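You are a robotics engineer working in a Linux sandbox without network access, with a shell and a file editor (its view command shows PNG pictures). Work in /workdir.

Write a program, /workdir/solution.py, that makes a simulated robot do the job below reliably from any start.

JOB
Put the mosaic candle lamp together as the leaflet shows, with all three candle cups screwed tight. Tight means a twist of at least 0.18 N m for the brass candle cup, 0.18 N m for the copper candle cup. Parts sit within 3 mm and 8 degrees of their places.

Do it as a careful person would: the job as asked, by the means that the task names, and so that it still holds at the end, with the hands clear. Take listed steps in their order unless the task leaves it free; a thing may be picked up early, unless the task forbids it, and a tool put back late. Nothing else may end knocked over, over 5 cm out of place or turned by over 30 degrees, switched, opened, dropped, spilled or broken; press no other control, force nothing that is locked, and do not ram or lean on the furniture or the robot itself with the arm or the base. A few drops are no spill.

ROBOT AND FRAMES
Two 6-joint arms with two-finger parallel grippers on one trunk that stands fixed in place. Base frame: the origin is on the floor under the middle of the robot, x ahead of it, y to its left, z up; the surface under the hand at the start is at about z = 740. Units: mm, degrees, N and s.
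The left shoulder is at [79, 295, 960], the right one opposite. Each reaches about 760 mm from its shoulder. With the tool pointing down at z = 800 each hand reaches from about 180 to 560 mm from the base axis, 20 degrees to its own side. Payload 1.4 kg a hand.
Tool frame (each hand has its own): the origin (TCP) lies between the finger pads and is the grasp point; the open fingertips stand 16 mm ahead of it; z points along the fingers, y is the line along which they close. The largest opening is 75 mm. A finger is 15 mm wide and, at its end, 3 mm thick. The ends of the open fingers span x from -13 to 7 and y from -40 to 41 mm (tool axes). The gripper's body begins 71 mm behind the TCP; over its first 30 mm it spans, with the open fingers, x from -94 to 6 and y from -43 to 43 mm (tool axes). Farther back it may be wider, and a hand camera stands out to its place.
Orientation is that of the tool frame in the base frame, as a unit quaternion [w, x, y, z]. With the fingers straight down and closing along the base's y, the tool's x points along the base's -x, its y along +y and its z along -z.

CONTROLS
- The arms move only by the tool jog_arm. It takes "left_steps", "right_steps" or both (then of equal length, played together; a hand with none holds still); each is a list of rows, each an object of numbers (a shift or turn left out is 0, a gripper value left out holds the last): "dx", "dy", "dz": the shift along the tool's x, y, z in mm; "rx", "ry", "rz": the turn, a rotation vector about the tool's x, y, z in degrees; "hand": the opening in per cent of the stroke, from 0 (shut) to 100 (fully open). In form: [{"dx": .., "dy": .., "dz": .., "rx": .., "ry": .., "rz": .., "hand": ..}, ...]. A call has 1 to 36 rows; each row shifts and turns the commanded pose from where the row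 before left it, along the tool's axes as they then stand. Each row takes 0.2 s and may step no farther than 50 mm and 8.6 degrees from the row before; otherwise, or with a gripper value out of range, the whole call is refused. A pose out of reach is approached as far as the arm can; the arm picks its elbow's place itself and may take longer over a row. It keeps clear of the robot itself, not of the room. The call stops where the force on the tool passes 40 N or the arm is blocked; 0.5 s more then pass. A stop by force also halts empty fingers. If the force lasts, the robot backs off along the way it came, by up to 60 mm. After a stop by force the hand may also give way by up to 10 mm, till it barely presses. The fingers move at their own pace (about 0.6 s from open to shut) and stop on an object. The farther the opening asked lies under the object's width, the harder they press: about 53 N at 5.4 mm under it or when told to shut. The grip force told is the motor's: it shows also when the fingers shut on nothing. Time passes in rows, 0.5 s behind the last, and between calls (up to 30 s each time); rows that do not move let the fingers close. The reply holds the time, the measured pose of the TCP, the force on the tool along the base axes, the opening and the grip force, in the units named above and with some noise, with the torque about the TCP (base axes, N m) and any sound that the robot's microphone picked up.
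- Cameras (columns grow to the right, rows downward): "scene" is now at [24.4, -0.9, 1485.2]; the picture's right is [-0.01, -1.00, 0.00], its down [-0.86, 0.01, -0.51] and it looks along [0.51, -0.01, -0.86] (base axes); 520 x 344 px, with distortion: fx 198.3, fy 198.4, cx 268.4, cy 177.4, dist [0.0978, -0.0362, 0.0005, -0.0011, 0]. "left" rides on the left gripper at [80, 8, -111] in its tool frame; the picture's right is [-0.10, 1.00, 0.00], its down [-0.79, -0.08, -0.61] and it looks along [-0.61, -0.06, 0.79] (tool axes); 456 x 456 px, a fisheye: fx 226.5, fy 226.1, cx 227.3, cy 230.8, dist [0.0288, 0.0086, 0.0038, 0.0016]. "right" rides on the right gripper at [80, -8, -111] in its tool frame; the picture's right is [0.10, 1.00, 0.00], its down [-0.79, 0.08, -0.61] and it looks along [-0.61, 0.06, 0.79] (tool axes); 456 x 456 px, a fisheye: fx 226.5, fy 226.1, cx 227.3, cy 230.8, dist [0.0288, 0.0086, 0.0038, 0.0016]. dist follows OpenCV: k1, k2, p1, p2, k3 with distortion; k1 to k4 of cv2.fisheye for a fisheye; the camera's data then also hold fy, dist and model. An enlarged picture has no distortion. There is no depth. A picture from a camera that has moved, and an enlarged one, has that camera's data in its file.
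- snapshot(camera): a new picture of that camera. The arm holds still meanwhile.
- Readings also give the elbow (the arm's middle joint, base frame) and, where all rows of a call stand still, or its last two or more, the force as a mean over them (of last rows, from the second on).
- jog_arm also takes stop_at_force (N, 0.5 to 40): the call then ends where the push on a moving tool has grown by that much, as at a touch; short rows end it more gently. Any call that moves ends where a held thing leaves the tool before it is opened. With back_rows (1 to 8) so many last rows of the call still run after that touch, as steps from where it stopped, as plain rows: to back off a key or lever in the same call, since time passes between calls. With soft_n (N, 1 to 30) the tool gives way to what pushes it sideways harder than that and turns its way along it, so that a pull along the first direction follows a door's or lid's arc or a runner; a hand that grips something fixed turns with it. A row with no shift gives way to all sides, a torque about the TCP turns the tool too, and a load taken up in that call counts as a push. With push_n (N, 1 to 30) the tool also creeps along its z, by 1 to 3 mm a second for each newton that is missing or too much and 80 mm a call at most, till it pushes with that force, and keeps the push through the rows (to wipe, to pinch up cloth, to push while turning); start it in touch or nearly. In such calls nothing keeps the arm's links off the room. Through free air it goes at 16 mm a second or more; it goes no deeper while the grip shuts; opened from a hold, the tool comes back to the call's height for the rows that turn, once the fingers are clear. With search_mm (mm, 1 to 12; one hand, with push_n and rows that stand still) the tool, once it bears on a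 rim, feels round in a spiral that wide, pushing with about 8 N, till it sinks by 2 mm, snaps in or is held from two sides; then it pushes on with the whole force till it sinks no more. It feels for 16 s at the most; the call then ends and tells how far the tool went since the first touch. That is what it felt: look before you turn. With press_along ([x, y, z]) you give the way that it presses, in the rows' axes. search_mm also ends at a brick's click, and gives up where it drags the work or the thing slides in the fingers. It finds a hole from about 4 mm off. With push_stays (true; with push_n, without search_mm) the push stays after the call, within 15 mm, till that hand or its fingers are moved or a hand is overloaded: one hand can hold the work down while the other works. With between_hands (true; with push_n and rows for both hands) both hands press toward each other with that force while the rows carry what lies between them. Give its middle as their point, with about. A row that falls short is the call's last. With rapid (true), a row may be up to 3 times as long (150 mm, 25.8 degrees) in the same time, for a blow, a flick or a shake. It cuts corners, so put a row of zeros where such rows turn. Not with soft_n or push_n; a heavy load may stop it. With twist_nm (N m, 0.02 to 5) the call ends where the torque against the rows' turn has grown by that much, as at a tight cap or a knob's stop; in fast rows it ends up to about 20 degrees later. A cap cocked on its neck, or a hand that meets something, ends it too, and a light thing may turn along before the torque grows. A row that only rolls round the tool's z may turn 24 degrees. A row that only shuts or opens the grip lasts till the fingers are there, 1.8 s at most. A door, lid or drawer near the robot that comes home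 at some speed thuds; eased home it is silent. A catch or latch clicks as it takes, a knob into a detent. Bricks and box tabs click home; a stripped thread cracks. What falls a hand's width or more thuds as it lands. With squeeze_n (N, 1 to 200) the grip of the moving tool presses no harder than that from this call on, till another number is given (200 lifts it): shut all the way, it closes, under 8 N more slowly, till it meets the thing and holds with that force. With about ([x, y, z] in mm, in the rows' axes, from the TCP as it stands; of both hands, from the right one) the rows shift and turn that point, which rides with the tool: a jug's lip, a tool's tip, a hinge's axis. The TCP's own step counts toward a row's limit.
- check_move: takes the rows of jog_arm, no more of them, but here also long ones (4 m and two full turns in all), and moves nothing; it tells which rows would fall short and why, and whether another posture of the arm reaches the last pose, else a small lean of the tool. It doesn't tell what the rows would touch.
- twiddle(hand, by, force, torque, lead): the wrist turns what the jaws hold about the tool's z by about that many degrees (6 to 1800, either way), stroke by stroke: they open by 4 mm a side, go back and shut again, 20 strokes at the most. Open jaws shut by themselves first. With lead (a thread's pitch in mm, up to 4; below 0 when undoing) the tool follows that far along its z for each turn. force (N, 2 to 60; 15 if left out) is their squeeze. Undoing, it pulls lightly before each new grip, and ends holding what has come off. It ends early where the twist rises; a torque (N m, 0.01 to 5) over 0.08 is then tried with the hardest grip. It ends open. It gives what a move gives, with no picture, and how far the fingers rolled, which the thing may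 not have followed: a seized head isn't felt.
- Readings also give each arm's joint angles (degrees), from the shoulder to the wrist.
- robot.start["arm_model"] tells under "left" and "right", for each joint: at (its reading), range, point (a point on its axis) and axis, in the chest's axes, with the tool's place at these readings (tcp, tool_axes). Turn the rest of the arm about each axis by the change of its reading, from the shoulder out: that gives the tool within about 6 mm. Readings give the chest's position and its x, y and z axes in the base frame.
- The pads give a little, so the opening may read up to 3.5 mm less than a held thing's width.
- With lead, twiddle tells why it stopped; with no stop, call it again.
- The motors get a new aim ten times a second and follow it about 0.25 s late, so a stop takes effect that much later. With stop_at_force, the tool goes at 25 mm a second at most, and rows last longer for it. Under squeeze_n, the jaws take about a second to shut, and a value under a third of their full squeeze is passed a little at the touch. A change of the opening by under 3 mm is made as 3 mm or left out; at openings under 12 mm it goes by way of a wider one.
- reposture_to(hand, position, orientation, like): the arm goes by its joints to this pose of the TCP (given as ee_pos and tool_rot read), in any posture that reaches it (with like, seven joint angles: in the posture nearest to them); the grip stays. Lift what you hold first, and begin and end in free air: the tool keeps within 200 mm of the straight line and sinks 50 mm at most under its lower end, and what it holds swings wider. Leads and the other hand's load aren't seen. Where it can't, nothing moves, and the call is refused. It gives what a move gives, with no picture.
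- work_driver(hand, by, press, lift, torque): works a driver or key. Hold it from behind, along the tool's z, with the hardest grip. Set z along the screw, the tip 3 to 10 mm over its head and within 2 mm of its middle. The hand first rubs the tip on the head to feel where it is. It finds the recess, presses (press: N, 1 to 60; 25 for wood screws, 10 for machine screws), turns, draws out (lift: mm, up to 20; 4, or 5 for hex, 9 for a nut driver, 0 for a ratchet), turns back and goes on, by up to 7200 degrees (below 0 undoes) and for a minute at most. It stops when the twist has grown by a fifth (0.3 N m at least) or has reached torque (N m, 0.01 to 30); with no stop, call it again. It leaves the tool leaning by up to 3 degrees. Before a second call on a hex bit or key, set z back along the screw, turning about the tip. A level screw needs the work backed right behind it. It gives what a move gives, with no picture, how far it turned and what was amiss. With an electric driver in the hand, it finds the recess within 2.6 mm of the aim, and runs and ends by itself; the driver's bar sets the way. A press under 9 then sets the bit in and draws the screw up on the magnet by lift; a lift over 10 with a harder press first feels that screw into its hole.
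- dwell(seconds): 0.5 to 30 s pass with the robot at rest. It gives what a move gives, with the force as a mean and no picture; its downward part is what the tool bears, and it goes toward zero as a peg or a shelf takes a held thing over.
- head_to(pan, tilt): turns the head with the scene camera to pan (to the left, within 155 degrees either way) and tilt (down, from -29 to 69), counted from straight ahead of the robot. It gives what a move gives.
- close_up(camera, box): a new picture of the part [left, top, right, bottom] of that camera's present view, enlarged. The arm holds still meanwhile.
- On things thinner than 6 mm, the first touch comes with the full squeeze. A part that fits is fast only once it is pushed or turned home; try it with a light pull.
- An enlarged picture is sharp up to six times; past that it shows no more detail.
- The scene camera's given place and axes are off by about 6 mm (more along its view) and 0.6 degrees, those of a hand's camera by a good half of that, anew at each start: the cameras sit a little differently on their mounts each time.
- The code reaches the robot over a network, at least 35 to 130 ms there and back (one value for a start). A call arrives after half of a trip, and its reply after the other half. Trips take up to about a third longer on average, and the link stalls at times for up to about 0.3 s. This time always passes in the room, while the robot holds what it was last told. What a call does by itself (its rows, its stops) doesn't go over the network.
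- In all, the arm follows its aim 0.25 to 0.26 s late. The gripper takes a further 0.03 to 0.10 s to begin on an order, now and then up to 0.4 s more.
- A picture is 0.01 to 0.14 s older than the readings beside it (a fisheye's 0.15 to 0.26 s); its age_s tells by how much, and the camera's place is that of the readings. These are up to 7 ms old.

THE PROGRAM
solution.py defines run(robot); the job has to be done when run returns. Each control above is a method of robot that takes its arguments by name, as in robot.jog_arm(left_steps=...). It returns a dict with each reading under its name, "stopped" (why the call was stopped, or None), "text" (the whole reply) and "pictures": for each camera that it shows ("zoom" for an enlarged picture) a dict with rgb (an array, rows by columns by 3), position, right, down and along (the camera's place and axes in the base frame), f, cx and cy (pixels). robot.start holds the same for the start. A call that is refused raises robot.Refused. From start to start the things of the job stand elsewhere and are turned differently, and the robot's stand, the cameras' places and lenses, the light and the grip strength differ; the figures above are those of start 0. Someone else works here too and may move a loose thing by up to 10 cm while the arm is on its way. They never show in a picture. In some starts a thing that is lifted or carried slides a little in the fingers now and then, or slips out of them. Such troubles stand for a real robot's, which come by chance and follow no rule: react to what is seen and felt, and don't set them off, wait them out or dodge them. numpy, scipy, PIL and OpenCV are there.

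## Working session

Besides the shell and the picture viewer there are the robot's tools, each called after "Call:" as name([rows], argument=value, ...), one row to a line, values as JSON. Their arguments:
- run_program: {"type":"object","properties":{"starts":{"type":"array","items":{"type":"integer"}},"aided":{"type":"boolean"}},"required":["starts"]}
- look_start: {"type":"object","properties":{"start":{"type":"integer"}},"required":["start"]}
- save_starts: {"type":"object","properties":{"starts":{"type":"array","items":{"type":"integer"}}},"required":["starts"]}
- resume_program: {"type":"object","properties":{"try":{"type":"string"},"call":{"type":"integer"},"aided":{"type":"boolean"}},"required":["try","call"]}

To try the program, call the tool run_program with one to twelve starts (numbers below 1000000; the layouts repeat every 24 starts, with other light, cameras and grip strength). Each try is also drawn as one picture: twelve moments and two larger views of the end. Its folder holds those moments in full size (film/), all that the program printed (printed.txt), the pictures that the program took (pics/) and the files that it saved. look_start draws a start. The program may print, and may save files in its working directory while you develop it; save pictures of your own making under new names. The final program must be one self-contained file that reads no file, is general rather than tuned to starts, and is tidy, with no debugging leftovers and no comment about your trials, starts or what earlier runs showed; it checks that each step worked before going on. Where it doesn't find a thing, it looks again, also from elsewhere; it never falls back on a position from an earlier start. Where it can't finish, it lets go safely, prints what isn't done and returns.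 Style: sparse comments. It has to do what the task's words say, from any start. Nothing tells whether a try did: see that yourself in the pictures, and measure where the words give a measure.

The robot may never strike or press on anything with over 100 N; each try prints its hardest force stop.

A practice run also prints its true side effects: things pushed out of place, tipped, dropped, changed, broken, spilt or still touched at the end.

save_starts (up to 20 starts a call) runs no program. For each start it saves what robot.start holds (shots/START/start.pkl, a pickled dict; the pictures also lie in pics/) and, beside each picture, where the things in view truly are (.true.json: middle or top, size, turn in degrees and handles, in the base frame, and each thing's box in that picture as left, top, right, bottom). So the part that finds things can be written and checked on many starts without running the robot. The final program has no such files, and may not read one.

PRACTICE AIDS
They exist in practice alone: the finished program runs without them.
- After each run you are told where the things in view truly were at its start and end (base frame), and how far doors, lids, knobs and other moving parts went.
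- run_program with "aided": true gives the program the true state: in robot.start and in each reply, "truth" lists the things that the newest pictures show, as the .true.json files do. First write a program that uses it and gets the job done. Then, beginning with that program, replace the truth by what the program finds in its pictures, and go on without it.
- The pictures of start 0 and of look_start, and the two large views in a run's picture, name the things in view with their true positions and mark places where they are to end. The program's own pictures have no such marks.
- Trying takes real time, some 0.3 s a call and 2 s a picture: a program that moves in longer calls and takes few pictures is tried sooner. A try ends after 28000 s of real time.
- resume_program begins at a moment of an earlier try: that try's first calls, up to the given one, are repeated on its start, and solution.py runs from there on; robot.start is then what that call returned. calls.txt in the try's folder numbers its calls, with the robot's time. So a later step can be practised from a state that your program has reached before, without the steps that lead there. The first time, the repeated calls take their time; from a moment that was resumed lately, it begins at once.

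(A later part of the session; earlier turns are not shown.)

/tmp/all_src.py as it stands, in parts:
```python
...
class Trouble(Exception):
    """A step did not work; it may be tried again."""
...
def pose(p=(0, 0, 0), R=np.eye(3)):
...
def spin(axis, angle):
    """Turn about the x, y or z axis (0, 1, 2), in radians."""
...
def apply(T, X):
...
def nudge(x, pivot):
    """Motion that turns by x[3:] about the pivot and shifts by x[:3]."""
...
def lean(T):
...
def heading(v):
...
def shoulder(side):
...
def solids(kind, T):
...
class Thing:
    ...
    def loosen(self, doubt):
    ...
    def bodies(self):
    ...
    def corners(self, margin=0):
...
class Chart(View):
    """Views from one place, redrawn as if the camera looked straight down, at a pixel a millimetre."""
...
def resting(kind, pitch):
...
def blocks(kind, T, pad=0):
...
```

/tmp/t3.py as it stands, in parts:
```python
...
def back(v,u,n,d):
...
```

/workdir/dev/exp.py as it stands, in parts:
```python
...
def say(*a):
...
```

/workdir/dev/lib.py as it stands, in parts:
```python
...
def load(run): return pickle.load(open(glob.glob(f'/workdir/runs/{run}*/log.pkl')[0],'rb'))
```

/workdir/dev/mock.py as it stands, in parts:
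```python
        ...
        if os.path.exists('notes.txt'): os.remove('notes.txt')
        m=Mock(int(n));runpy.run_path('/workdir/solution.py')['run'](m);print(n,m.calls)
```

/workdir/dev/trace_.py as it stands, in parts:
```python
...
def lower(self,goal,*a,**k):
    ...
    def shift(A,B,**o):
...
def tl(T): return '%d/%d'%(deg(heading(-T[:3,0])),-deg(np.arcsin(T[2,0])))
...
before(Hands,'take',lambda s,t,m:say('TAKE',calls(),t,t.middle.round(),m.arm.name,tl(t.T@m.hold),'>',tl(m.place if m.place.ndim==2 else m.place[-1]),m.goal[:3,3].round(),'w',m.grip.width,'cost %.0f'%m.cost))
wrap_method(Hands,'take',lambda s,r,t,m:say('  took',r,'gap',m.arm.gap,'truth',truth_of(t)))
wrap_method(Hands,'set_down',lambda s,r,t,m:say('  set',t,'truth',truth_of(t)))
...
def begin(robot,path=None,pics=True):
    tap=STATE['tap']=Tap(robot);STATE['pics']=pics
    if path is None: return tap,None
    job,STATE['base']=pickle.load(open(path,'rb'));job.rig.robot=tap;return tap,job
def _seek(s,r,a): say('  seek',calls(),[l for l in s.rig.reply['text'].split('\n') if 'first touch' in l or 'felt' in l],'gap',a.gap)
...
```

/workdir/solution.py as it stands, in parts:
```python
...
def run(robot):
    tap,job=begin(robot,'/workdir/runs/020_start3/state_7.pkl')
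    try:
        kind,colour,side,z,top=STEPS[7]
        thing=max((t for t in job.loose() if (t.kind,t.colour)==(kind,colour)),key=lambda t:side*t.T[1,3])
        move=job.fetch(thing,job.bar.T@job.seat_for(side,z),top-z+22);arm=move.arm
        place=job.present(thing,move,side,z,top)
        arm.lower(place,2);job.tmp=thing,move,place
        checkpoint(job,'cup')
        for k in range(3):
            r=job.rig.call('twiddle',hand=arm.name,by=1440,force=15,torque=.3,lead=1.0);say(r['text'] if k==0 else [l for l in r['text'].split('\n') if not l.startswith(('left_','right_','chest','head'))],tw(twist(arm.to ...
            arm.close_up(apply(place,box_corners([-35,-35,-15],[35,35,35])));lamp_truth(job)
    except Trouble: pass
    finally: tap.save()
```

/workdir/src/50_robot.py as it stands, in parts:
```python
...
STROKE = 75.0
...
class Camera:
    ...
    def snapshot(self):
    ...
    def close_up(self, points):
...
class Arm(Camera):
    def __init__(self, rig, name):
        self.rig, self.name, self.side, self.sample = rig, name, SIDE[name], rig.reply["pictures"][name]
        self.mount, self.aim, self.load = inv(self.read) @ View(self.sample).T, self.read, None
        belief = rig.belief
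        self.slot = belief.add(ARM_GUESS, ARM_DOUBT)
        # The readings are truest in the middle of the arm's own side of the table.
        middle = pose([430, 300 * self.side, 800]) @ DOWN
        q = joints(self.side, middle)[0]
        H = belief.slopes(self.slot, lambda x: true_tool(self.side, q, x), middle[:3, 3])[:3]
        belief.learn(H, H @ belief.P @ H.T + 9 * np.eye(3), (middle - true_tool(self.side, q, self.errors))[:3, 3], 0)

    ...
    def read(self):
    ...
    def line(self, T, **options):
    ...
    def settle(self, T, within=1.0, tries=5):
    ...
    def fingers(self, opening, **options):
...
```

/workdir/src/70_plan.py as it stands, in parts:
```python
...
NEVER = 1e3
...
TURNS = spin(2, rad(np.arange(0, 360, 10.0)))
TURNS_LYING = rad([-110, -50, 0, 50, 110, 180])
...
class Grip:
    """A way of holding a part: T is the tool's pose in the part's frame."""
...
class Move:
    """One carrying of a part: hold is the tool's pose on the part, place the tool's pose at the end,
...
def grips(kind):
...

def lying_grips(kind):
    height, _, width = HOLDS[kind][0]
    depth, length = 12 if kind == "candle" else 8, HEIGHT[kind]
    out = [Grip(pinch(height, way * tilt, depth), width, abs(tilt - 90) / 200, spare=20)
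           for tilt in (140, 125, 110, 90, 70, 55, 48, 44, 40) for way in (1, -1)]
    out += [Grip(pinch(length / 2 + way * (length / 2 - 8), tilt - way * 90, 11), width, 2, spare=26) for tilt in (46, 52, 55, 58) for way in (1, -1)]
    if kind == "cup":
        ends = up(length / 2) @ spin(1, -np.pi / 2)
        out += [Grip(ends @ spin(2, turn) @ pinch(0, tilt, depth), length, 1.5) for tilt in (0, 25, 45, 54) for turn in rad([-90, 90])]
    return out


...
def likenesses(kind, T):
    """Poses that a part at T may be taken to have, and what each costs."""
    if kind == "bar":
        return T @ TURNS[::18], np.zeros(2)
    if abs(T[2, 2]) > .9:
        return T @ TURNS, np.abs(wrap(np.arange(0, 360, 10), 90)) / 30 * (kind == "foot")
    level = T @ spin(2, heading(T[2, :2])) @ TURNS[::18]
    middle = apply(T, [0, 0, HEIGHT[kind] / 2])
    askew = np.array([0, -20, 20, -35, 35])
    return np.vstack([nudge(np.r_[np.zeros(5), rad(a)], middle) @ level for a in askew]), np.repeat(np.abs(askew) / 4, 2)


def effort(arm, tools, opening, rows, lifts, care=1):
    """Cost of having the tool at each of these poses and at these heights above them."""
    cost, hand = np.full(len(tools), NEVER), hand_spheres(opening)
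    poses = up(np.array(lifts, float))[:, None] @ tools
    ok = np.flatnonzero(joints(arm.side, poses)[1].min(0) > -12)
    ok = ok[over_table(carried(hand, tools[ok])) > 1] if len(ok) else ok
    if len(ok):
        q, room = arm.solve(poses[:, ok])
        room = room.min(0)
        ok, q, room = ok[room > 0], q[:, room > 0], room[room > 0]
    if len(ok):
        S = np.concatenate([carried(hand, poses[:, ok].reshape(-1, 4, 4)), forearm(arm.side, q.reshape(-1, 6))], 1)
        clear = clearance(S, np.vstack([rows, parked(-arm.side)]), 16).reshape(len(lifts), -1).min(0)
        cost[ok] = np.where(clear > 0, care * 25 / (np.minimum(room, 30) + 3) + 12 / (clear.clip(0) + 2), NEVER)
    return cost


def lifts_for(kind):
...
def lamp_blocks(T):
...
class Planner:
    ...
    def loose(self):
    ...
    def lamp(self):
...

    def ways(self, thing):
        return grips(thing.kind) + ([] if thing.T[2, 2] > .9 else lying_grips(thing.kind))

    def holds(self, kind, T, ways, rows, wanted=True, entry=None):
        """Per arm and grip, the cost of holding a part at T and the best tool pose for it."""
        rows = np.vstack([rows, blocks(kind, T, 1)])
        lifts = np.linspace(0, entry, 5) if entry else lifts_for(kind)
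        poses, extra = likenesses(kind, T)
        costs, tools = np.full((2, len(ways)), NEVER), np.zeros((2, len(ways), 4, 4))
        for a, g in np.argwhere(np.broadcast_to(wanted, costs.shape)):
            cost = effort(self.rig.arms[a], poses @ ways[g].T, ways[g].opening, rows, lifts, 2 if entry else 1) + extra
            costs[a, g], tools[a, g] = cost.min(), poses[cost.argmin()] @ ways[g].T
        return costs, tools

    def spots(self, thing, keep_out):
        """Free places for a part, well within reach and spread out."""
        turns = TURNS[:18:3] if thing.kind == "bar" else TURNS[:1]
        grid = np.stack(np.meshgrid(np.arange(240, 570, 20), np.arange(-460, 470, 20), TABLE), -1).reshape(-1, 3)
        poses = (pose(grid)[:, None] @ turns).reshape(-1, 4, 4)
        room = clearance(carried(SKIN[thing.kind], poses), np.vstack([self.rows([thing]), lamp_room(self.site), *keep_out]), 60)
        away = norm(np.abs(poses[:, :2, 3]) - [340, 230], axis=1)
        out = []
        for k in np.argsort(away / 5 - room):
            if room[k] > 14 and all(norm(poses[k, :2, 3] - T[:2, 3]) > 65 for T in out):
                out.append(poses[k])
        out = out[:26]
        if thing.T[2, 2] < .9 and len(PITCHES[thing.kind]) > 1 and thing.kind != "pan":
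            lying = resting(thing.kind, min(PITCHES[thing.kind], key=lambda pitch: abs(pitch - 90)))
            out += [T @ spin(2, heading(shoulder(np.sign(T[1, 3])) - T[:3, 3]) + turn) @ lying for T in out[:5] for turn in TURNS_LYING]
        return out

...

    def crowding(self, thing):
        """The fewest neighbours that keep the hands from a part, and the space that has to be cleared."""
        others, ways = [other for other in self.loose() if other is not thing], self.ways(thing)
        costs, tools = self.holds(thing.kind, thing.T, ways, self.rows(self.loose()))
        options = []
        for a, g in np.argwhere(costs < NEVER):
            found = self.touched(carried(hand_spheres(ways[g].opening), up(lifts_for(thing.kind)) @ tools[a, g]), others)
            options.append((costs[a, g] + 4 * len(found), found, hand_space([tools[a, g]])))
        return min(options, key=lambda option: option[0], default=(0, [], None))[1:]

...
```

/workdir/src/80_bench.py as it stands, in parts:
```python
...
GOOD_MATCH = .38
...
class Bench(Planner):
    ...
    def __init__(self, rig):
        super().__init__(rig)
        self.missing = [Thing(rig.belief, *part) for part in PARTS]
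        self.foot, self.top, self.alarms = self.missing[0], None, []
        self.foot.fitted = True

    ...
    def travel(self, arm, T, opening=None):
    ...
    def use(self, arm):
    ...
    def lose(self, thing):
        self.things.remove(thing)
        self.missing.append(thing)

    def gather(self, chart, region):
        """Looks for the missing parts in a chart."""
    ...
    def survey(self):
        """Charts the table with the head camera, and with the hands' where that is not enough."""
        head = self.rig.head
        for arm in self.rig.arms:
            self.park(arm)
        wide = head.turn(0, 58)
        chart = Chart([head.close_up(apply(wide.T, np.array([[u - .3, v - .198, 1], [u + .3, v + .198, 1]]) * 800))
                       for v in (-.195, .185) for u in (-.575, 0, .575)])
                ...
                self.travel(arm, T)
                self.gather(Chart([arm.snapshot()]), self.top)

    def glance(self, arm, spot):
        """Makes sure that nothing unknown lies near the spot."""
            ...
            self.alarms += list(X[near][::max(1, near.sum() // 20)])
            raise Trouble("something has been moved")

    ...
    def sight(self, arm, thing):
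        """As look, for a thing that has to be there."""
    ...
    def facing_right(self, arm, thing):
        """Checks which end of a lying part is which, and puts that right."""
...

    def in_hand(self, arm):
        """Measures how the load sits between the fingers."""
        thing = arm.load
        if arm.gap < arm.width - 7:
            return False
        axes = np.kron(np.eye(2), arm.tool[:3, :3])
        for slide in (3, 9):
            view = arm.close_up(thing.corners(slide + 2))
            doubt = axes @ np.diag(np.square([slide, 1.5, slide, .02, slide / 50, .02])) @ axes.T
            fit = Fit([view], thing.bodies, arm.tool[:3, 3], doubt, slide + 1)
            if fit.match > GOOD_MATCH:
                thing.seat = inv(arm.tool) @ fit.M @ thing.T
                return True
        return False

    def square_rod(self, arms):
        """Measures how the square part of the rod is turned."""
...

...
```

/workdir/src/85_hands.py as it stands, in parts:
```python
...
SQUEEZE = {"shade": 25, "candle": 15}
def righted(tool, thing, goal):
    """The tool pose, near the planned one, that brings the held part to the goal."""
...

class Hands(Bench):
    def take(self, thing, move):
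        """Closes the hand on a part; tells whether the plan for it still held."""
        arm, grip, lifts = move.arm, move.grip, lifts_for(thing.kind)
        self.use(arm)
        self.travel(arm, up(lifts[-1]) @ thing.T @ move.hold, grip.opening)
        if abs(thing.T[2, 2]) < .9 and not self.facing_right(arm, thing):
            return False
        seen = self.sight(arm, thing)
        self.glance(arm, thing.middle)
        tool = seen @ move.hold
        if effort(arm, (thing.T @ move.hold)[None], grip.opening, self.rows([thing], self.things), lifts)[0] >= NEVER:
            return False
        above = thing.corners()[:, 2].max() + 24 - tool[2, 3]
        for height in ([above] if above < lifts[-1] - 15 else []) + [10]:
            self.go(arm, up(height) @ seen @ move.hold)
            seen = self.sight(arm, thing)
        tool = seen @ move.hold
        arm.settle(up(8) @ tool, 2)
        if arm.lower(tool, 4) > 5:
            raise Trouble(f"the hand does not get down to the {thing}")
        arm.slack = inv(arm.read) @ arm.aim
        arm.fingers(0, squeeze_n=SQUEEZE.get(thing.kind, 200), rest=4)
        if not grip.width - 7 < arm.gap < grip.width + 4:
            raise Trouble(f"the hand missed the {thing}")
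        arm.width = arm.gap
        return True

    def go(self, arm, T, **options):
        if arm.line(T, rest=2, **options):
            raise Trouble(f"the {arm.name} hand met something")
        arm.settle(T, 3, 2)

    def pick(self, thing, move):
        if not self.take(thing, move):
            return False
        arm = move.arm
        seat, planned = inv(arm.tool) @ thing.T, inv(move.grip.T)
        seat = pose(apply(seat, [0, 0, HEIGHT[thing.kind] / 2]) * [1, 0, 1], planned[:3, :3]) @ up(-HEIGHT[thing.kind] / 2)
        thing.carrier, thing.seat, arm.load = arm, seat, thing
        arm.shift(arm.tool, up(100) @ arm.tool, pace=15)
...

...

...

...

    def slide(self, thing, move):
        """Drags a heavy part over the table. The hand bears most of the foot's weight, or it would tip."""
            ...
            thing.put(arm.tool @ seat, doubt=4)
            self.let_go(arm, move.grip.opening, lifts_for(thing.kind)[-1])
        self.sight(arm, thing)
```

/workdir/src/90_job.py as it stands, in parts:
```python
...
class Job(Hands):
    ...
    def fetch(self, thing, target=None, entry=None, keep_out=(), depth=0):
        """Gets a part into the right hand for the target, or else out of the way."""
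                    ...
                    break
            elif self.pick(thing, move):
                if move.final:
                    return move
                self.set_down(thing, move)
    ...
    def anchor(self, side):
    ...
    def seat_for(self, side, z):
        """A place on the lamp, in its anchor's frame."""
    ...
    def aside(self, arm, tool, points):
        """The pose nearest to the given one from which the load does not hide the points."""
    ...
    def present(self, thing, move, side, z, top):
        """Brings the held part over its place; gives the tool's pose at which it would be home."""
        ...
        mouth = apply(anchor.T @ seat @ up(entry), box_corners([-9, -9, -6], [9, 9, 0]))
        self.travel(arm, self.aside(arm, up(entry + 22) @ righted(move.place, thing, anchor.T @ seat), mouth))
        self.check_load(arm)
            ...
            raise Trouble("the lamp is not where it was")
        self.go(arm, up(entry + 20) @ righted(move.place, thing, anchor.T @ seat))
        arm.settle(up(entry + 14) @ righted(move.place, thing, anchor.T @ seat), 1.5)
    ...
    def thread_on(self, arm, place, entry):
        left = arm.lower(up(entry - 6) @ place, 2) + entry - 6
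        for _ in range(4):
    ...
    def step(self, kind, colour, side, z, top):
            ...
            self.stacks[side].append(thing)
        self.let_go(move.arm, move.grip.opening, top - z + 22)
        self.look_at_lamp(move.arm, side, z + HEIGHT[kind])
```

View /tmp/a.png

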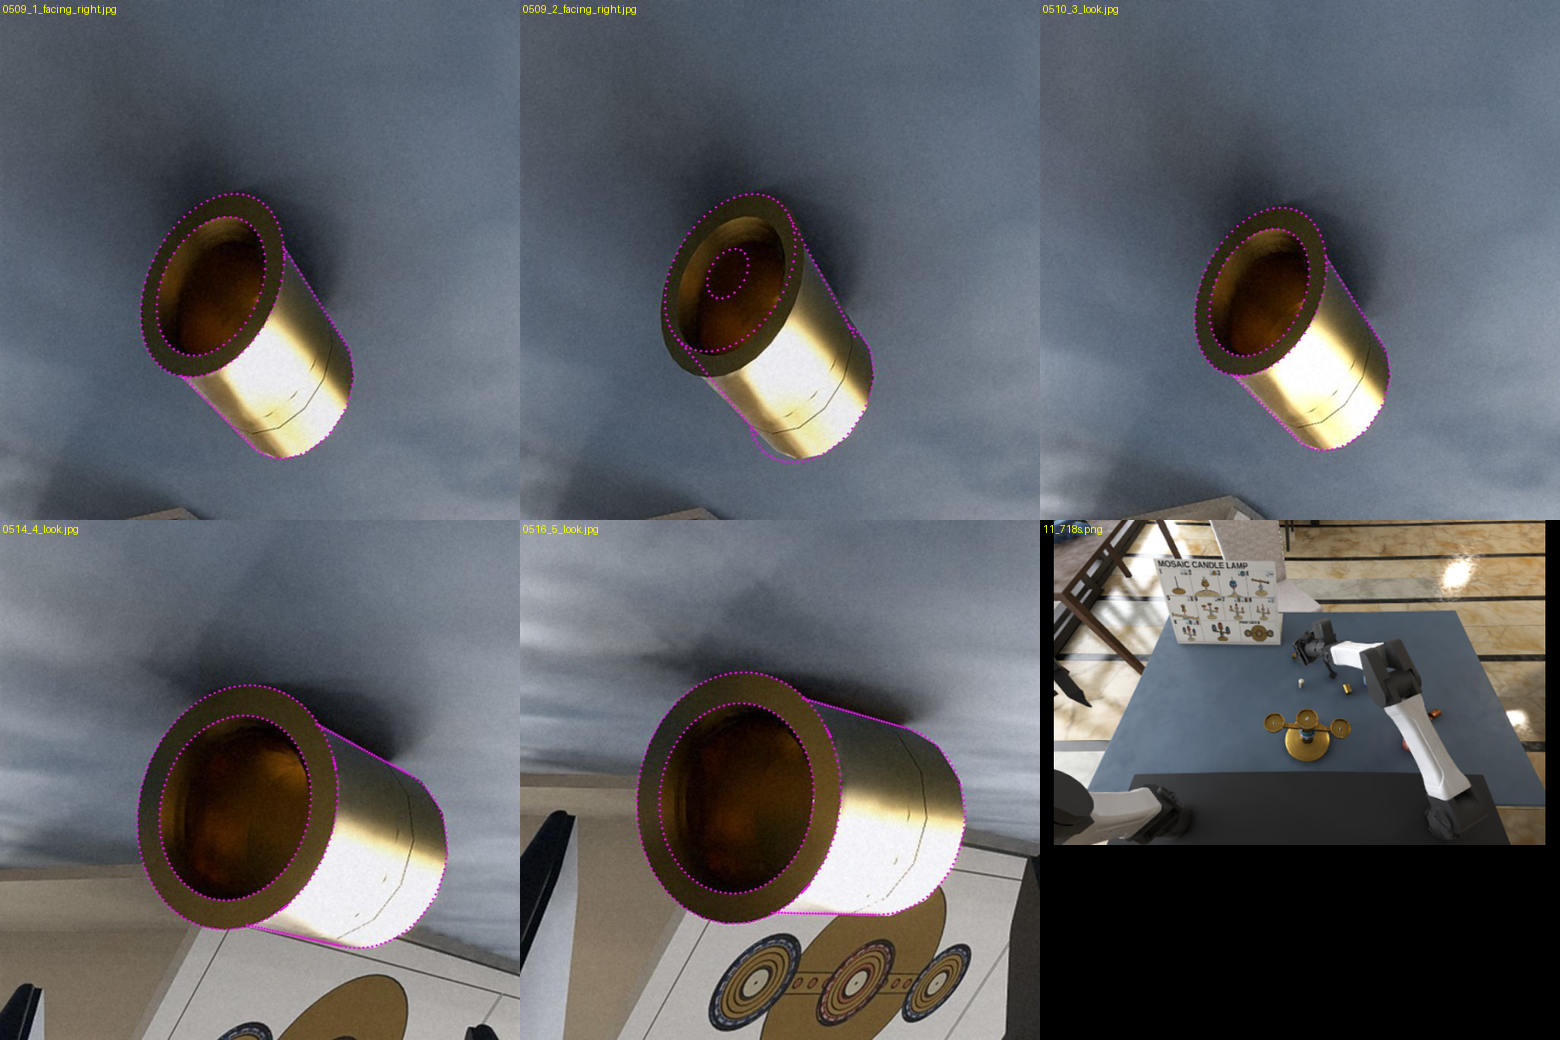

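```bash
cd /workdir; python3 - <<'E'
s=open('src/70_plan.py').read()
a=s.index('    level = T @ spin(2, heading(T[2, :2]))');b=s.index('def effort')
s=s[:a]+'''    return T @ spin(2, heading(T[2, :2])) @ TURNS[::18], np.zeros(2)


'''+s[b:]
a=s.index('    def ways(self');b=s.index('    def spots(')
s=s[:a]+'''    def ways(self, thing):
        return grips(thing.kind) + ([] if thing.T[2, 2] > .9 and thing.carrier is None else lying_grips(thing.kind))

    def holds(self, kind, T, ways, rows, wanted=True, entry=None, askew=(0,)):
        """Per arm and grip, the cost of holding a part at T and the best tool pose for it."""
        rows = np.vstack([rows, blocks(kind, T, 1)])
        lifts = np.linspace(0, entry, 5) if entry else lifts_for(kind)
        poses, extra = likenesses(kind, T)
        extra, turns = np.add.outer(np.abs(askew) / 4, extra).ravel(), spin(2, rad(askew))[:, None]
        costs, best = np.full((2, len(ways)), NEVER), np.zeros((2, len(ways), 4, 4))
        for a, g in np.argwhere(np.broadcast_to(wanted, costs.shape)):
            tools = poses @ ways[g].T
            pads = pose(apply(tools, [[0, 0, 9]])[:, 0])
            tools = (pads @ turns @ inv(pads) @ tools).reshape(-1, 4, 4)
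            cost = effort(self.rig.arms[a], tools, ways[g].opening, rows, lifts, 2 if entry else 1) + extra
            costs[a, g], best[a, g] = cost.min(), tools[cost.argmin()]
        return costs, best

'''+s[b:]
a=s.index('        if thing.T[2, 2] < .9 and len(PITCHES');b=s.index('    def crowding(')
s=s[:a]+'''        for pitch in PITCHES[thing.kind][::-1] if thing.T[2, 2] < .9 else ():
            if pitch % 180:
                out += [T @ spin(2, heading(shoulder(np.sign(T[1, 3])) - T[:3, 3]) + turn) @ resting(thing.kind, pitch)
                        for T in out[:5] for turn in TURNS_LYING]
        return out

    def carry(self, thing, target=None, entry=None, keep_out=()):
        """The next move that brings a part to the target on the lamp, maybe by way of the table.
        Without a target the part is only got out of the way."""
        kind, ways, rows, moves = thing.kind, self.ways(thing), self.rows([thing]), []
        if thing.carrier is None:
            straight = self.holds(kind, thing.T, ways, rows)
            skew = self.holds(kind, thing.T, ways, rows, askew=(0, -10, 10, -20, 20)) if abs(thing.T[2, 2]) < .9 else straight
        else:
            ways.append(Grip(inv(thing.seat), thing.carrier.gap + 2))
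            costs = np.full((2, len(ways)), NEVER)
            costs[self.rig.arms.index(thing.carrier), -1] = 0
            straight = skew = costs, np.broadcast_to(thing.carrier.tool, costs.shape + (4, 4))
        toll, last = np.array([(grip.cost + 4, grip.fitting) for grip in ways]).T

        def offer(costs, places, goal, final=False):
            here, picks = straight if goal[2, 2] > .9 else skew
            a, g = np.unravel_index((here + costs).argmin(), costs.shape)
            moves.append(Move((here + costs)[a, g], self.rig.arms[a], ways[g], inv(thing.T) @ picks[a, g], places[a, g], goal, final))

        if target is None:
            rows = np.vstack([rows, lamp_blocks(self.site)])
        else:
            fits, places = self.holds(kind, target, ways, self.rows([thing], self.lamp()), last < NEVER, entry)
            last = last + fits
            offer(toll + last, places, target, True)
        spots = [] if skew[0].min() >= NEVER or moves and moves[0].cost < last.min() + 13 else self.spots(thing, keep_out)
        if spots:
            wanted = ((skew[0] < NEVER) | (last < NEVER)).any(0) | (thing.T[2, 2] < .9)
            there, places = map(np.array, zip(*[self.holds(kind, T, ways, rows, wanted) for T in spots]))
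            finish = (there + toll + last).min((1, 2)) + [NEVER * (T[2, 2] < .9) for T in spots]
            legs = (there[:, None] + there + toll).min((2, 3))
            for _ in range(2):
                finish = np.minimum(finish, (legs + finish).min(1))
            for k, T in enumerate(spots):
                offer(there[k] + toll + min(finish[k], 200 if thing.carrier else NEVER), places[k], T)
        best = min(moves, key=lambda move: move.cost, default=None)
        return best if best and best.cost < NEVER else None

'''+s[b:]
s=s.replace("costs, tools = self.holds(thing.kind, thing.T, ways, self.rows(self.loose()))","costs, tools = self.holds(thing.kind, thing.T, ways, self.rows(self.loose()), askew=(0, -20, 20) if abs(thing.T[2, 2]) < .9 else (0,))")
s=s.replace('''def lying_grips(kind):
''','''def lying_grips(kind):
    if kind in ("bar", "pan"):
        return []
''')
open('src/70_plan.py','w').write(s)

s=open('src/80_bench.py').read()
a=s.index('    def in_hand(');b=s.index('    def square_rod(')
s=s[:a]+'''    def in_hand(self, arm):
        """Measures how the load sits between the fingers; tells whether it was seen there."""
        thing, tool = arm.load, arm.tool
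        axes, pads = np.kron(np.eye(2), tool[:3, :3]), apply(tool, [0, 0, 6])
        turns = [np.zeros(3), *(rad(a) * tool[:3, 1] for a in (-40, -20, 20, 40)), *(rad(a) * EZ for a in (-18, 18))]
        for slide, count in ((3, 1), (10, len(turns))) if arm.gap > 4 else ():
            view = arm.close_up(thing.corners(slide + 2))
            doubt = axes @ np.diag(np.square([slide, 1.5, slide, slide / 100, slide / 50, slide / 100])) @ axes.T
            fit = max((Fit([view], solids(thing.kind, nudge(np.r_[0, 0, 0, turn], pads) @ thing.T), pads, doubt, slide + 1)
                       for turn in turns[:count]), key=lambda fit: fit.match)
            if fit.match > GOOD_MATCH + .1 * (count == 1):
                thing.seat = inv(tool) @ fit.M @ fit.bodies[0][1]
                return True
        return False

'''+s[b:]
s=s.replace('''        self.things.remove(thing)
        self.missing.append(thing)
''','''        self.things.remove(thing)
        self.missing.append(thing)
        thing.carrier, self.stale = None, True
''')
s=s.replace("self.foot, self.top, self.alarms = self.missing[0], None, []","self.foot, self.top, self.alarms, self.stale = self.missing[0], None, [], True")
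s=s.replace('''            raise Trouble("something has been moved")''','''            self.stale = True
            raise Trouble("something has been moved")''')
s=s.replace('''                self.gather(Chart([arm.snapshot()]), self.top)
''','''                self.gather(Chart([arm.snapshot()]), self.top)
        self.stale = False
''')
open('src/80_bench.py','w').write(s)

s=open('src/85_hands.py').read()
a=s.index('class Hands');b=s.index('    def slide(')
s=s[:a]+'''class Hands(Bench):
    def hover(self, arm, T, opening):
        """Goes to a pose from which the hand will work straight down, and notes the way back."""
        self.travel(arm, T, None if arm.load else opening)
        arm.way_out = T[2, 3], opening

    def go(self, arm, T):
        if arm.line(T, rest=2):
            raise Trouble(f"the {arm.name} hand met something")
        arm.settle(T, 3, 2)

    def rise(self, arm):
        T = arm.tool
        if arm.way_out[0] - T[2, 3] > 8:
            arm.shift(T, up(arm.way_out[0] - T[2, 3]) @ T, pace=14, rest=2)
        arm.way_out = 0, arm.way_out[1]

    def let_go(self, arm):
        arm.fingers(arm.way_out[1], rest=3)
        arm.load = None
        self.rise(arm)

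    def roomy(self, thing, move, tool):
        rows = self.rows([thing], self.things)
        return effort(move.arm, tool[None], move.grip.opening, rows, [0, 25])[0] < NEVER

    def take(self, thing, move):
        """Closes the hand on a part."""
        arm, grip, lift = move.arm, move.grip, lifts_for(thing.kind)[-1]
        lying = abs(thing.T[2, 2]) < .9
        self.use(arm)
        self.hover(arm, up(lift) @ thing.T @ move.hold, grip.opening)
        if lying and not self.facing_right(arm, thing):
            raise Trouble(f"the {thing} lies the other way round")
        seen = self.sight(arm, thing)
        self.glance(arm, thing.middle)
        if not self.roomy(thing, move, thing.T @ move.hold):
            raise Trouble(f"there is less room round the {thing} than it seemed")
        above = thing.corners()[:, 2].max() + 24 - (seen @ move.hold)[2, 3]
        for height in [above] * int(above < lift - 15) + [10]:
            self.go(arm, up(height) @ seen @ move.hold)
            seen = self.sight(arm, thing)
        arm.settle(up(8) @ seen @ move.hold, 2)
        if arm.lower(seen @ move.hold, 4) > 5:
            raise Trouble(f"the hand does not get down to the {thing}")
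        arm.slack = inv(arm.read) @ arm.aim
        arm.fingers(0, squeeze_n=SQUEEZE.get(thing.kind, 200), rest=4)
        if not grip.width - 7 < arm.gap < grip.width + (9 if lying else 3):
            thing.loosen(4)
            raise Trouble(f"the hand missed the {thing}")
        arm.width = arm.gap
        return seen

    def pick(self, thing, move):
        arm, seen = move.arm, self.take(thing, move)
        seat = inv(arm.tool) @ seen
        thing.carrier, thing.seat, arm.load = arm, pose(-apply(seat, [0, 0, HEIGHT[thing.kind] / 2]) * EY) @ seat, thing
        self.rise(arm)
        self.check_load(arm)

    def check_load(self, arm):
        thing = arm.load
        if not self.in_hand(arm):
            raise Trouble(f"the {thing} has slipped")

    def placing(self, thing, move, goal):
        place = righted(move.place, thing, goal)
        if not self.roomy(thing, move, up(2) @ place):
            raise Trouble(f"the {thing} sits badly in the hand")
        return place

    def set_down(self, thing, move):
        arm, goal = move.arm, move.goal
        self.hover(arm, up(100) @ self.placing(thing, move, goal), move.grip.opening)
        self.glance(arm, goal[:3, 3])
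        self.check_load(arm)
        self.go(arm, up(18) @ self.placing(thing, move, goal))
        self.check_load(arm)
        place = self.placing(thing, move, goal)
        arm.settle(up(14) @ place, 1.5)
        if arm.lower(up(-6) @ place) > 12:
            raise Trouble(f"something is in the way of the {thing}")
        seat = resting(thing.kind, min(PITCHES[thing.kind], key=lambda pitch: abs(pitch - lean(goal))))
        thing.put(pose(thing.middle) @ spin(2, heading(thing.T[:3, 0 if goal[2, 2] > .9 else 2])), seat)
        self.let_go(arm)
        self.sight(arm, thing)

    def unload(self, arm):
        """Frees a hand after a step has gone wrong."""
        thing = arm.load
        if thing is None:
            return self.let_go(arm) if arm.way_out[0] else None
        self.rise(arm)
        if not self.in_hand(arm):
            arm.load = None
            return self.lose(thing)
        move = self.carry(thing)
        if move is None:
            raise Trouble(f"no place to put the {thing} down")
        self.set_down(thing, move)

'''+s[b:]
s=s.replace('''        if not self.take(thing, move):
            return
        arm, at''','''        self.take(thing, move)
        arm, at''')
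s=s.replace("self.let_go(arm, move.grip.opening, lifts_for(thing.kind)[-1])","self.let_go(arm)")
open('src/85_hands.py','w').write(s)
s=open('src/50_robot.py').read()
s=s.replace("        belief = rig.belief\n        self.slot = belief.add(ARM","        belief, self.way_out = rig.belief, (0, STROKE)\n        self.slot = belief.add(ARM")
open('src/50_robot.py','w').write(s)
s=open('src/90_job.py').read()
s=s.replace('''            elif self.pick(thing, move):
                if move.final:''','''            else:
                self.pick(thing, move)
                if move.final:''')
s=s.replace("self.travel(arm, self.aside(arm, up(entry + 22) @ righted(move.place, thing, anchor.T @ seat), mouth))","self.hover(arm, self.aside(arm, up(entry + 22) @ self.placing(thing, move, anchor.T @ seat), mouth), move.grip.opening)")
s=s.replace("self.go(arm, up(entry + 20) @ righted(move.place, thing, anchor.T @ seat))","self.go(arm, up(entry + 20) @ self.placing(thing, move, anchor.T @ seat))")
s=s.replace("self.let_go(move.arm, move.grip.opening, top - z + 22)","self.let_go(move.arm)")
s+='''
    def attempt(self, task, *arguments, tries=8):
        """Does a task, tidying up and looking again whenever it goes wrong."""
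        for _ in range(tries):
            try:
                for arm in self.rig.arms:
                    self.unload(arm)
                if self.stale:
                    self.survey()
                return task(*arguments)
            except Trouble as trouble:
                reason = trouble
        raise reason
'''
open('src/90_job.py','w').write(s)
s=open('dev/trace_.py').read()
s=s.replace("say('  took',r,'gap'","say('  took','gap'")
s=s.replace("job.rig.robot=tap;return tap,job","job.rig.robot=tap;job.__dict__.setdefault('stale',False);[a.__dict__.setdefault('way_out',(0,75)) for a in job.rig.arms];return tap,job")
open('dev/trace_.py','w').write(s)
s=open('solution.py').read()
a=s.index("        thing=max(");b=s.index("        arm.lower")
s=s[:a]+'''        def get():
            thing=max((t for t in job.loose() if (t.kind,t.colour)==(kind,colour)),key=lambda t:side*t.T[1,3])
            move=job.fetch(thing,job.bar.T@job.seat_for(side,z),top-z+22)
            return thing,move,job.present(thing,move,side,z,top)
        thing,move,place=job.attempt(get,tries=3);arm=move.arm
'''+s[b:]
open('solution.py','w').write(s)
E
cat > /tmp/t6.py <<'E'
import sys; sys.path.insert(0,'/workdir/dev')
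from trace_ import *
job,n=pickle.load(open('/workdir/runs/020_start3/state_7.pkl','rb'))
t=max((t for t in job.loose() if t.kind=='cup' and t.colour=='brass'),key=lambda t:t.T[1,3]);t0=time.time()
m=job.carry(t,job.bar.T@job.seat_for(1,117),32);print(time.time()-t0,m and (m.cost,m.arm.name,tl(t.T@m.hold),tl(m.place),m.goal[:3,2:],m.grip.width))
E
cd /tmp; python3 /tmp/t6.py
```

```text
5.512414455413818 (np.float64(34.15418985183364), 'left', '-6/53', '-40/53', array([[ -0.69, 391.71],
       [ -0.72, 292.31],
       [  0.03, 752.8 ]]), np.float64(34.0))
```

```bash
cd /workdir; wc -l src/*.py dev/*.py; cat solution.py; cat dev/trace_.py; cat dev/notes.sh
```

```text
   138 src/10_base.py
   133 src/20_shapes.py
   181 src/30_vision.py
    54 src/40_belief.py
   199 src/50_robot.py
    87 src/60_things.py
   170 src/62_scan.py
   112 src/65_space.py
   334 src/70_plan.py
   177 src/80_bench.py
   140 src/85_hands.py
   131 src/90_job.py
    21 dev/camfit.py
    17 dev/camfit2.py
    14 dev/ekftest.py
    45 dev/errfit.py
    54 dev/errfit2.py
    44 dev/exp.py
    53 dev/kin.py
    14 dev/layouts.py
    24 dev/lib.py
    35 dev/mock.py
    12 dev/mont.py
    60 dev/plantest.py
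    35 dev/proffit.py
    82 dev/rig.py
    27 dev/scantest.py
    44 dev/shapefit.py
    27 dev/shapes0.py
    67 dev/trace_.py
   112 dev/vis0.py
  2643 total
import sys; sys.path.insert(0,'/workdir/dev')
from trace_ import *
def run(robot):
    tap,job=begin(robot,'/workdir/runs/020_start3/state_7.pkl')
    try:
        kind,colour,side,z,top=STEPS[7]
        def get():
            thing=max((t for t in job.loose() if (t.kind,t.colour)==(kind,colour)),key=lambda t:side*t.T[1,3])
            move=job.fetch(thing,job.bar.T@job.seat_for(side,z),top-z+22)
            return thing,move,job.present(thing,move,side,z,top)
        thing,move,place=job.attempt(get,tries=3);arm=move.arm
        arm.lower(place,2);job.tmp=thing,move,place
        checkpoint(job,'cup')
        for k in range(3):
            r=job.rig.call('twiddle',hand=arm.name,by=1440,force=15,torque=.3,lead=1.0);say(r['text'] if k==0 else [l for l in r['text'].split('\n') if not l.startswith(('left_','right_','chest','head'))],tw(twist(arm.tool@inv(place),place[:3,3])))
            arm.close_up(apply(place,box_corners([-35,-35,-15],[35,35,35])));lamp_truth(job)
    except Trouble: pass
    finally: tap.save()
from exp import *
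import lib
def wrap_method(cls,name,after):
    f=getattr(cls,name)
    def g(self,*a,**k):
        r=f(self,*a,**k);after(self,r,*a,**k);return r
    setattr(cls,name,g)
STATE=dict(n=0,tap=None,pics=True)
def calls(): return len(STATE['tap'].log)-1+STATE.get('base',0)
_init=Fit.__init__
def fit_init(self,views,bodies,pivot,prior,search=0,fixed=(),moving=(),start=HERE):
    _init(self,views,bodies,pivot,prior,search,fixed,moving,start)
    if isinstance(views[0],Chart): return
    fr=sys._getframe(1)
    while fr.f_code.co_name in('__init__','<listcomp>'): fr=fr.f_back
    who=fr.f_code.co_name;th=fr.f_locals.get('thing','')
    STATE['n']+=1;tag='%04d_%d_%s'%(calls(),STATE['n'],who)
    say('  fit',tag,th,'m%.2f'%self.match,'n',self.count,'s%.0f'%search,tw(twist(self.M,self.pivot)))
    if STATE['pics'] and who!='square_rod':
        os.makedirs('fits',exist_ok=True)
        im=draw(views[0],moved(self.M,bodies),list(fixed)+moved(self.M,moving),sc=1.5);cv2.imwrite('fits/'+tag+'.jpg',im[...,::-1],[1,80])
Fit.__init__=fit_init
_lower=Arm.lower
def lower(self,goal,*a,**k):
    rec=[];sh=self.shift
    def shift(A,B,**o):
        z=self.tool[2,3];r=sh(A,B,**o);rec.append('%.1f/%.1f'%((A-B)[2,3],z-self.tool[2,3]));return r
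    self.shift=shift
    try: r=_lower(self,goal,*a,**k)
    finally: del self.shift
    say('  lower',calls(),' '.join(rec),'left %.1f'%r,'miss',tw(twist(self.tool@inv(goal),goal[:3,3])),'F',self.reading('wrist_force'));return r
Arm.lower=lower
def tl(T): return '%d/%d'%(deg(heading(-T[:3,0])),-deg(np.arcsin(T[2,0])))
def truth_of(thing):
    tr=[t for t in STATE['tap'].truth or [] if kind_of(t['name'])==thing.kind]
    if not tr: return None
    t=min(tr,key=lambda t:norm(np.array(t['centre'])-thing.middle));return np.round(np.array(t['centre'])-thing.middle,1),t['yaw'],t['tilt']
def before(cls,name,fn):
    f=getattr(cls,name)
    def g(self,*a,**k):
        fn(self,*a,**k);return f(self,*a,**k)
    setattr(cls,name,g)
before(Hands,'take',lambda s,t,m:say('TAKE',calls(),t,t.middle.round(),m.arm.name,tl(t.T@m.hold),'>',tl(m.place if m.place.ndim==2 else m.place[-1]),m.goal[:3,3].round(),'w',m.grip.width,'cost %.0f'%m.cost))
wrap_method(Hands,'take',lambda s,r,t,m:say('  took','gap',m.arm.gap,'truth',truth_of(t)))
wrap_method(Hands,'set_down',lambda s,r,t,m:say('  set',t,'truth',truth_of(t)))
wrap_method(Bench,'in_hand',lambda s,r,a:say('  seat',r,'gap',a.gap,'mid',apply(a.load.seat,[0,0,HEIGHT[a.load.kind]/2]),'lean %.1f'%lean(a.load.T)))
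wrap_method(Bench,'survey',lambda s,r:say('SURVEY',calls(),len(s.things),'missing',[str(t) for t in s.missing]))
_ti=Trouble.__init__
Trouble.__init__=lambda s,*a:(_ti(s,*a),say('TROUBLE',calls(),*a))[0]
def checkpoint(job,name):
    rig=job.rig;tap=rig.robot;rig.robot=None;pickle.dump((job,calls()),open(f'state_{name}.pkl','wb'));rig.robot=tap;say('CHECKPOINT',name,'call',calls())
def begin(robot,path=None,pics=True):
    tap=STATE['tap']=Tap(robot);STATE['pics']=pics
    if path is None: return tap,None
    job,STATE['base']=pickle.load(open(path,'rb'));job.rig.robot=tap;job.__dict__.setdefault('stale',False);[a.__dict__.setdefault('way_out',(0,75)) for a in job.rig.arms];return tap,job
def _seek(s,r,a): say('  seek',calls(),[l for l in s.rig.reply['text'].split('\n') if 'first touch' in l or 'felt' in l],'gap',a.gap)
wrap_method(Job,'seek',_seek)
wrap_method(Bench,'square_rod',lambda s,r,a:say('  square',deg(heading(s.foot.T[:3,0])),truth_of(s.foot)))
def lamp_truth(job):
    tr=STATE['tap'].truth or [];f=[t for t in tr if 'foot' in t['name']]
    if f: say('  LAMP',f[0]['centre'],f[0]['yaw'],f[0]['tilt'],[(kind_of(t['name']),*np.round(np.array(t['centre'])-[*f[0]['centre'][:2],740],1).tolist(),t['tilt']) for t in tr if t['centre'][2]>775 and norm(np.array(t['centre'][:2])-f[0]['centre'][:2])<115 and t is not f[0]])
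def _slide(s,t,m): STATE['mark']=len(STATE['tap'].log)
def _slid(s,r,t,m):
    h=m.arm.name;L=[r for n,a,r in STATE['tap'].log[STATE['mark']:] if n=='jog_arm' and r[h+'_grip_force']>5]
    if L:
        T0=tool_of(L[0],h);say('  slid',' | '.join('z%.0f t%.0f F%.0f,%.0f'%((tool_of(r,h)-T0)[2,3],lean(tool_of(r,h)@inv(T0)),np.hypot(*r[h+'_wrist_force'][:2]),r[h+'_wrist_force'][2]) for r in L[::2]),'goal',m.goal[:2,3],deg(heading(m.goal[:3,0])),'is',t.T[:2,3],truth_of(t))
before(Hands,'slide',_slide);wrap_method(Hands,'slide',_slid)
#!/bin/bash
# notes.sh RUN FROM : condensed notes
f=$(ls -d /workdir/runs/$1*)/notes.txt
sed -n "/$2/,\$p" $f | grep -v square_rod | python3 -c "
import sys,re
for l in sys.stdin:
    l=re.sub(r' +',' ',l.rstrip()).replace('[ ','[').replace('array','').replace('brass ','')
    m=re.match(r' lower (\d+) (.*) left(.*)',l)
    if m:
        s=m[2].split()
        if len(s)>12: l=' lower %s (%d) ..%s left%s'%(m[1],len(s),' '.join(s[-5:]),m[3])
    if '$3'=='' and l.startswith(' fit'):
        if float(re.search(r' m(\d\.\d+)',l)[1])>.5: continue
    print(l[:420])
"
```

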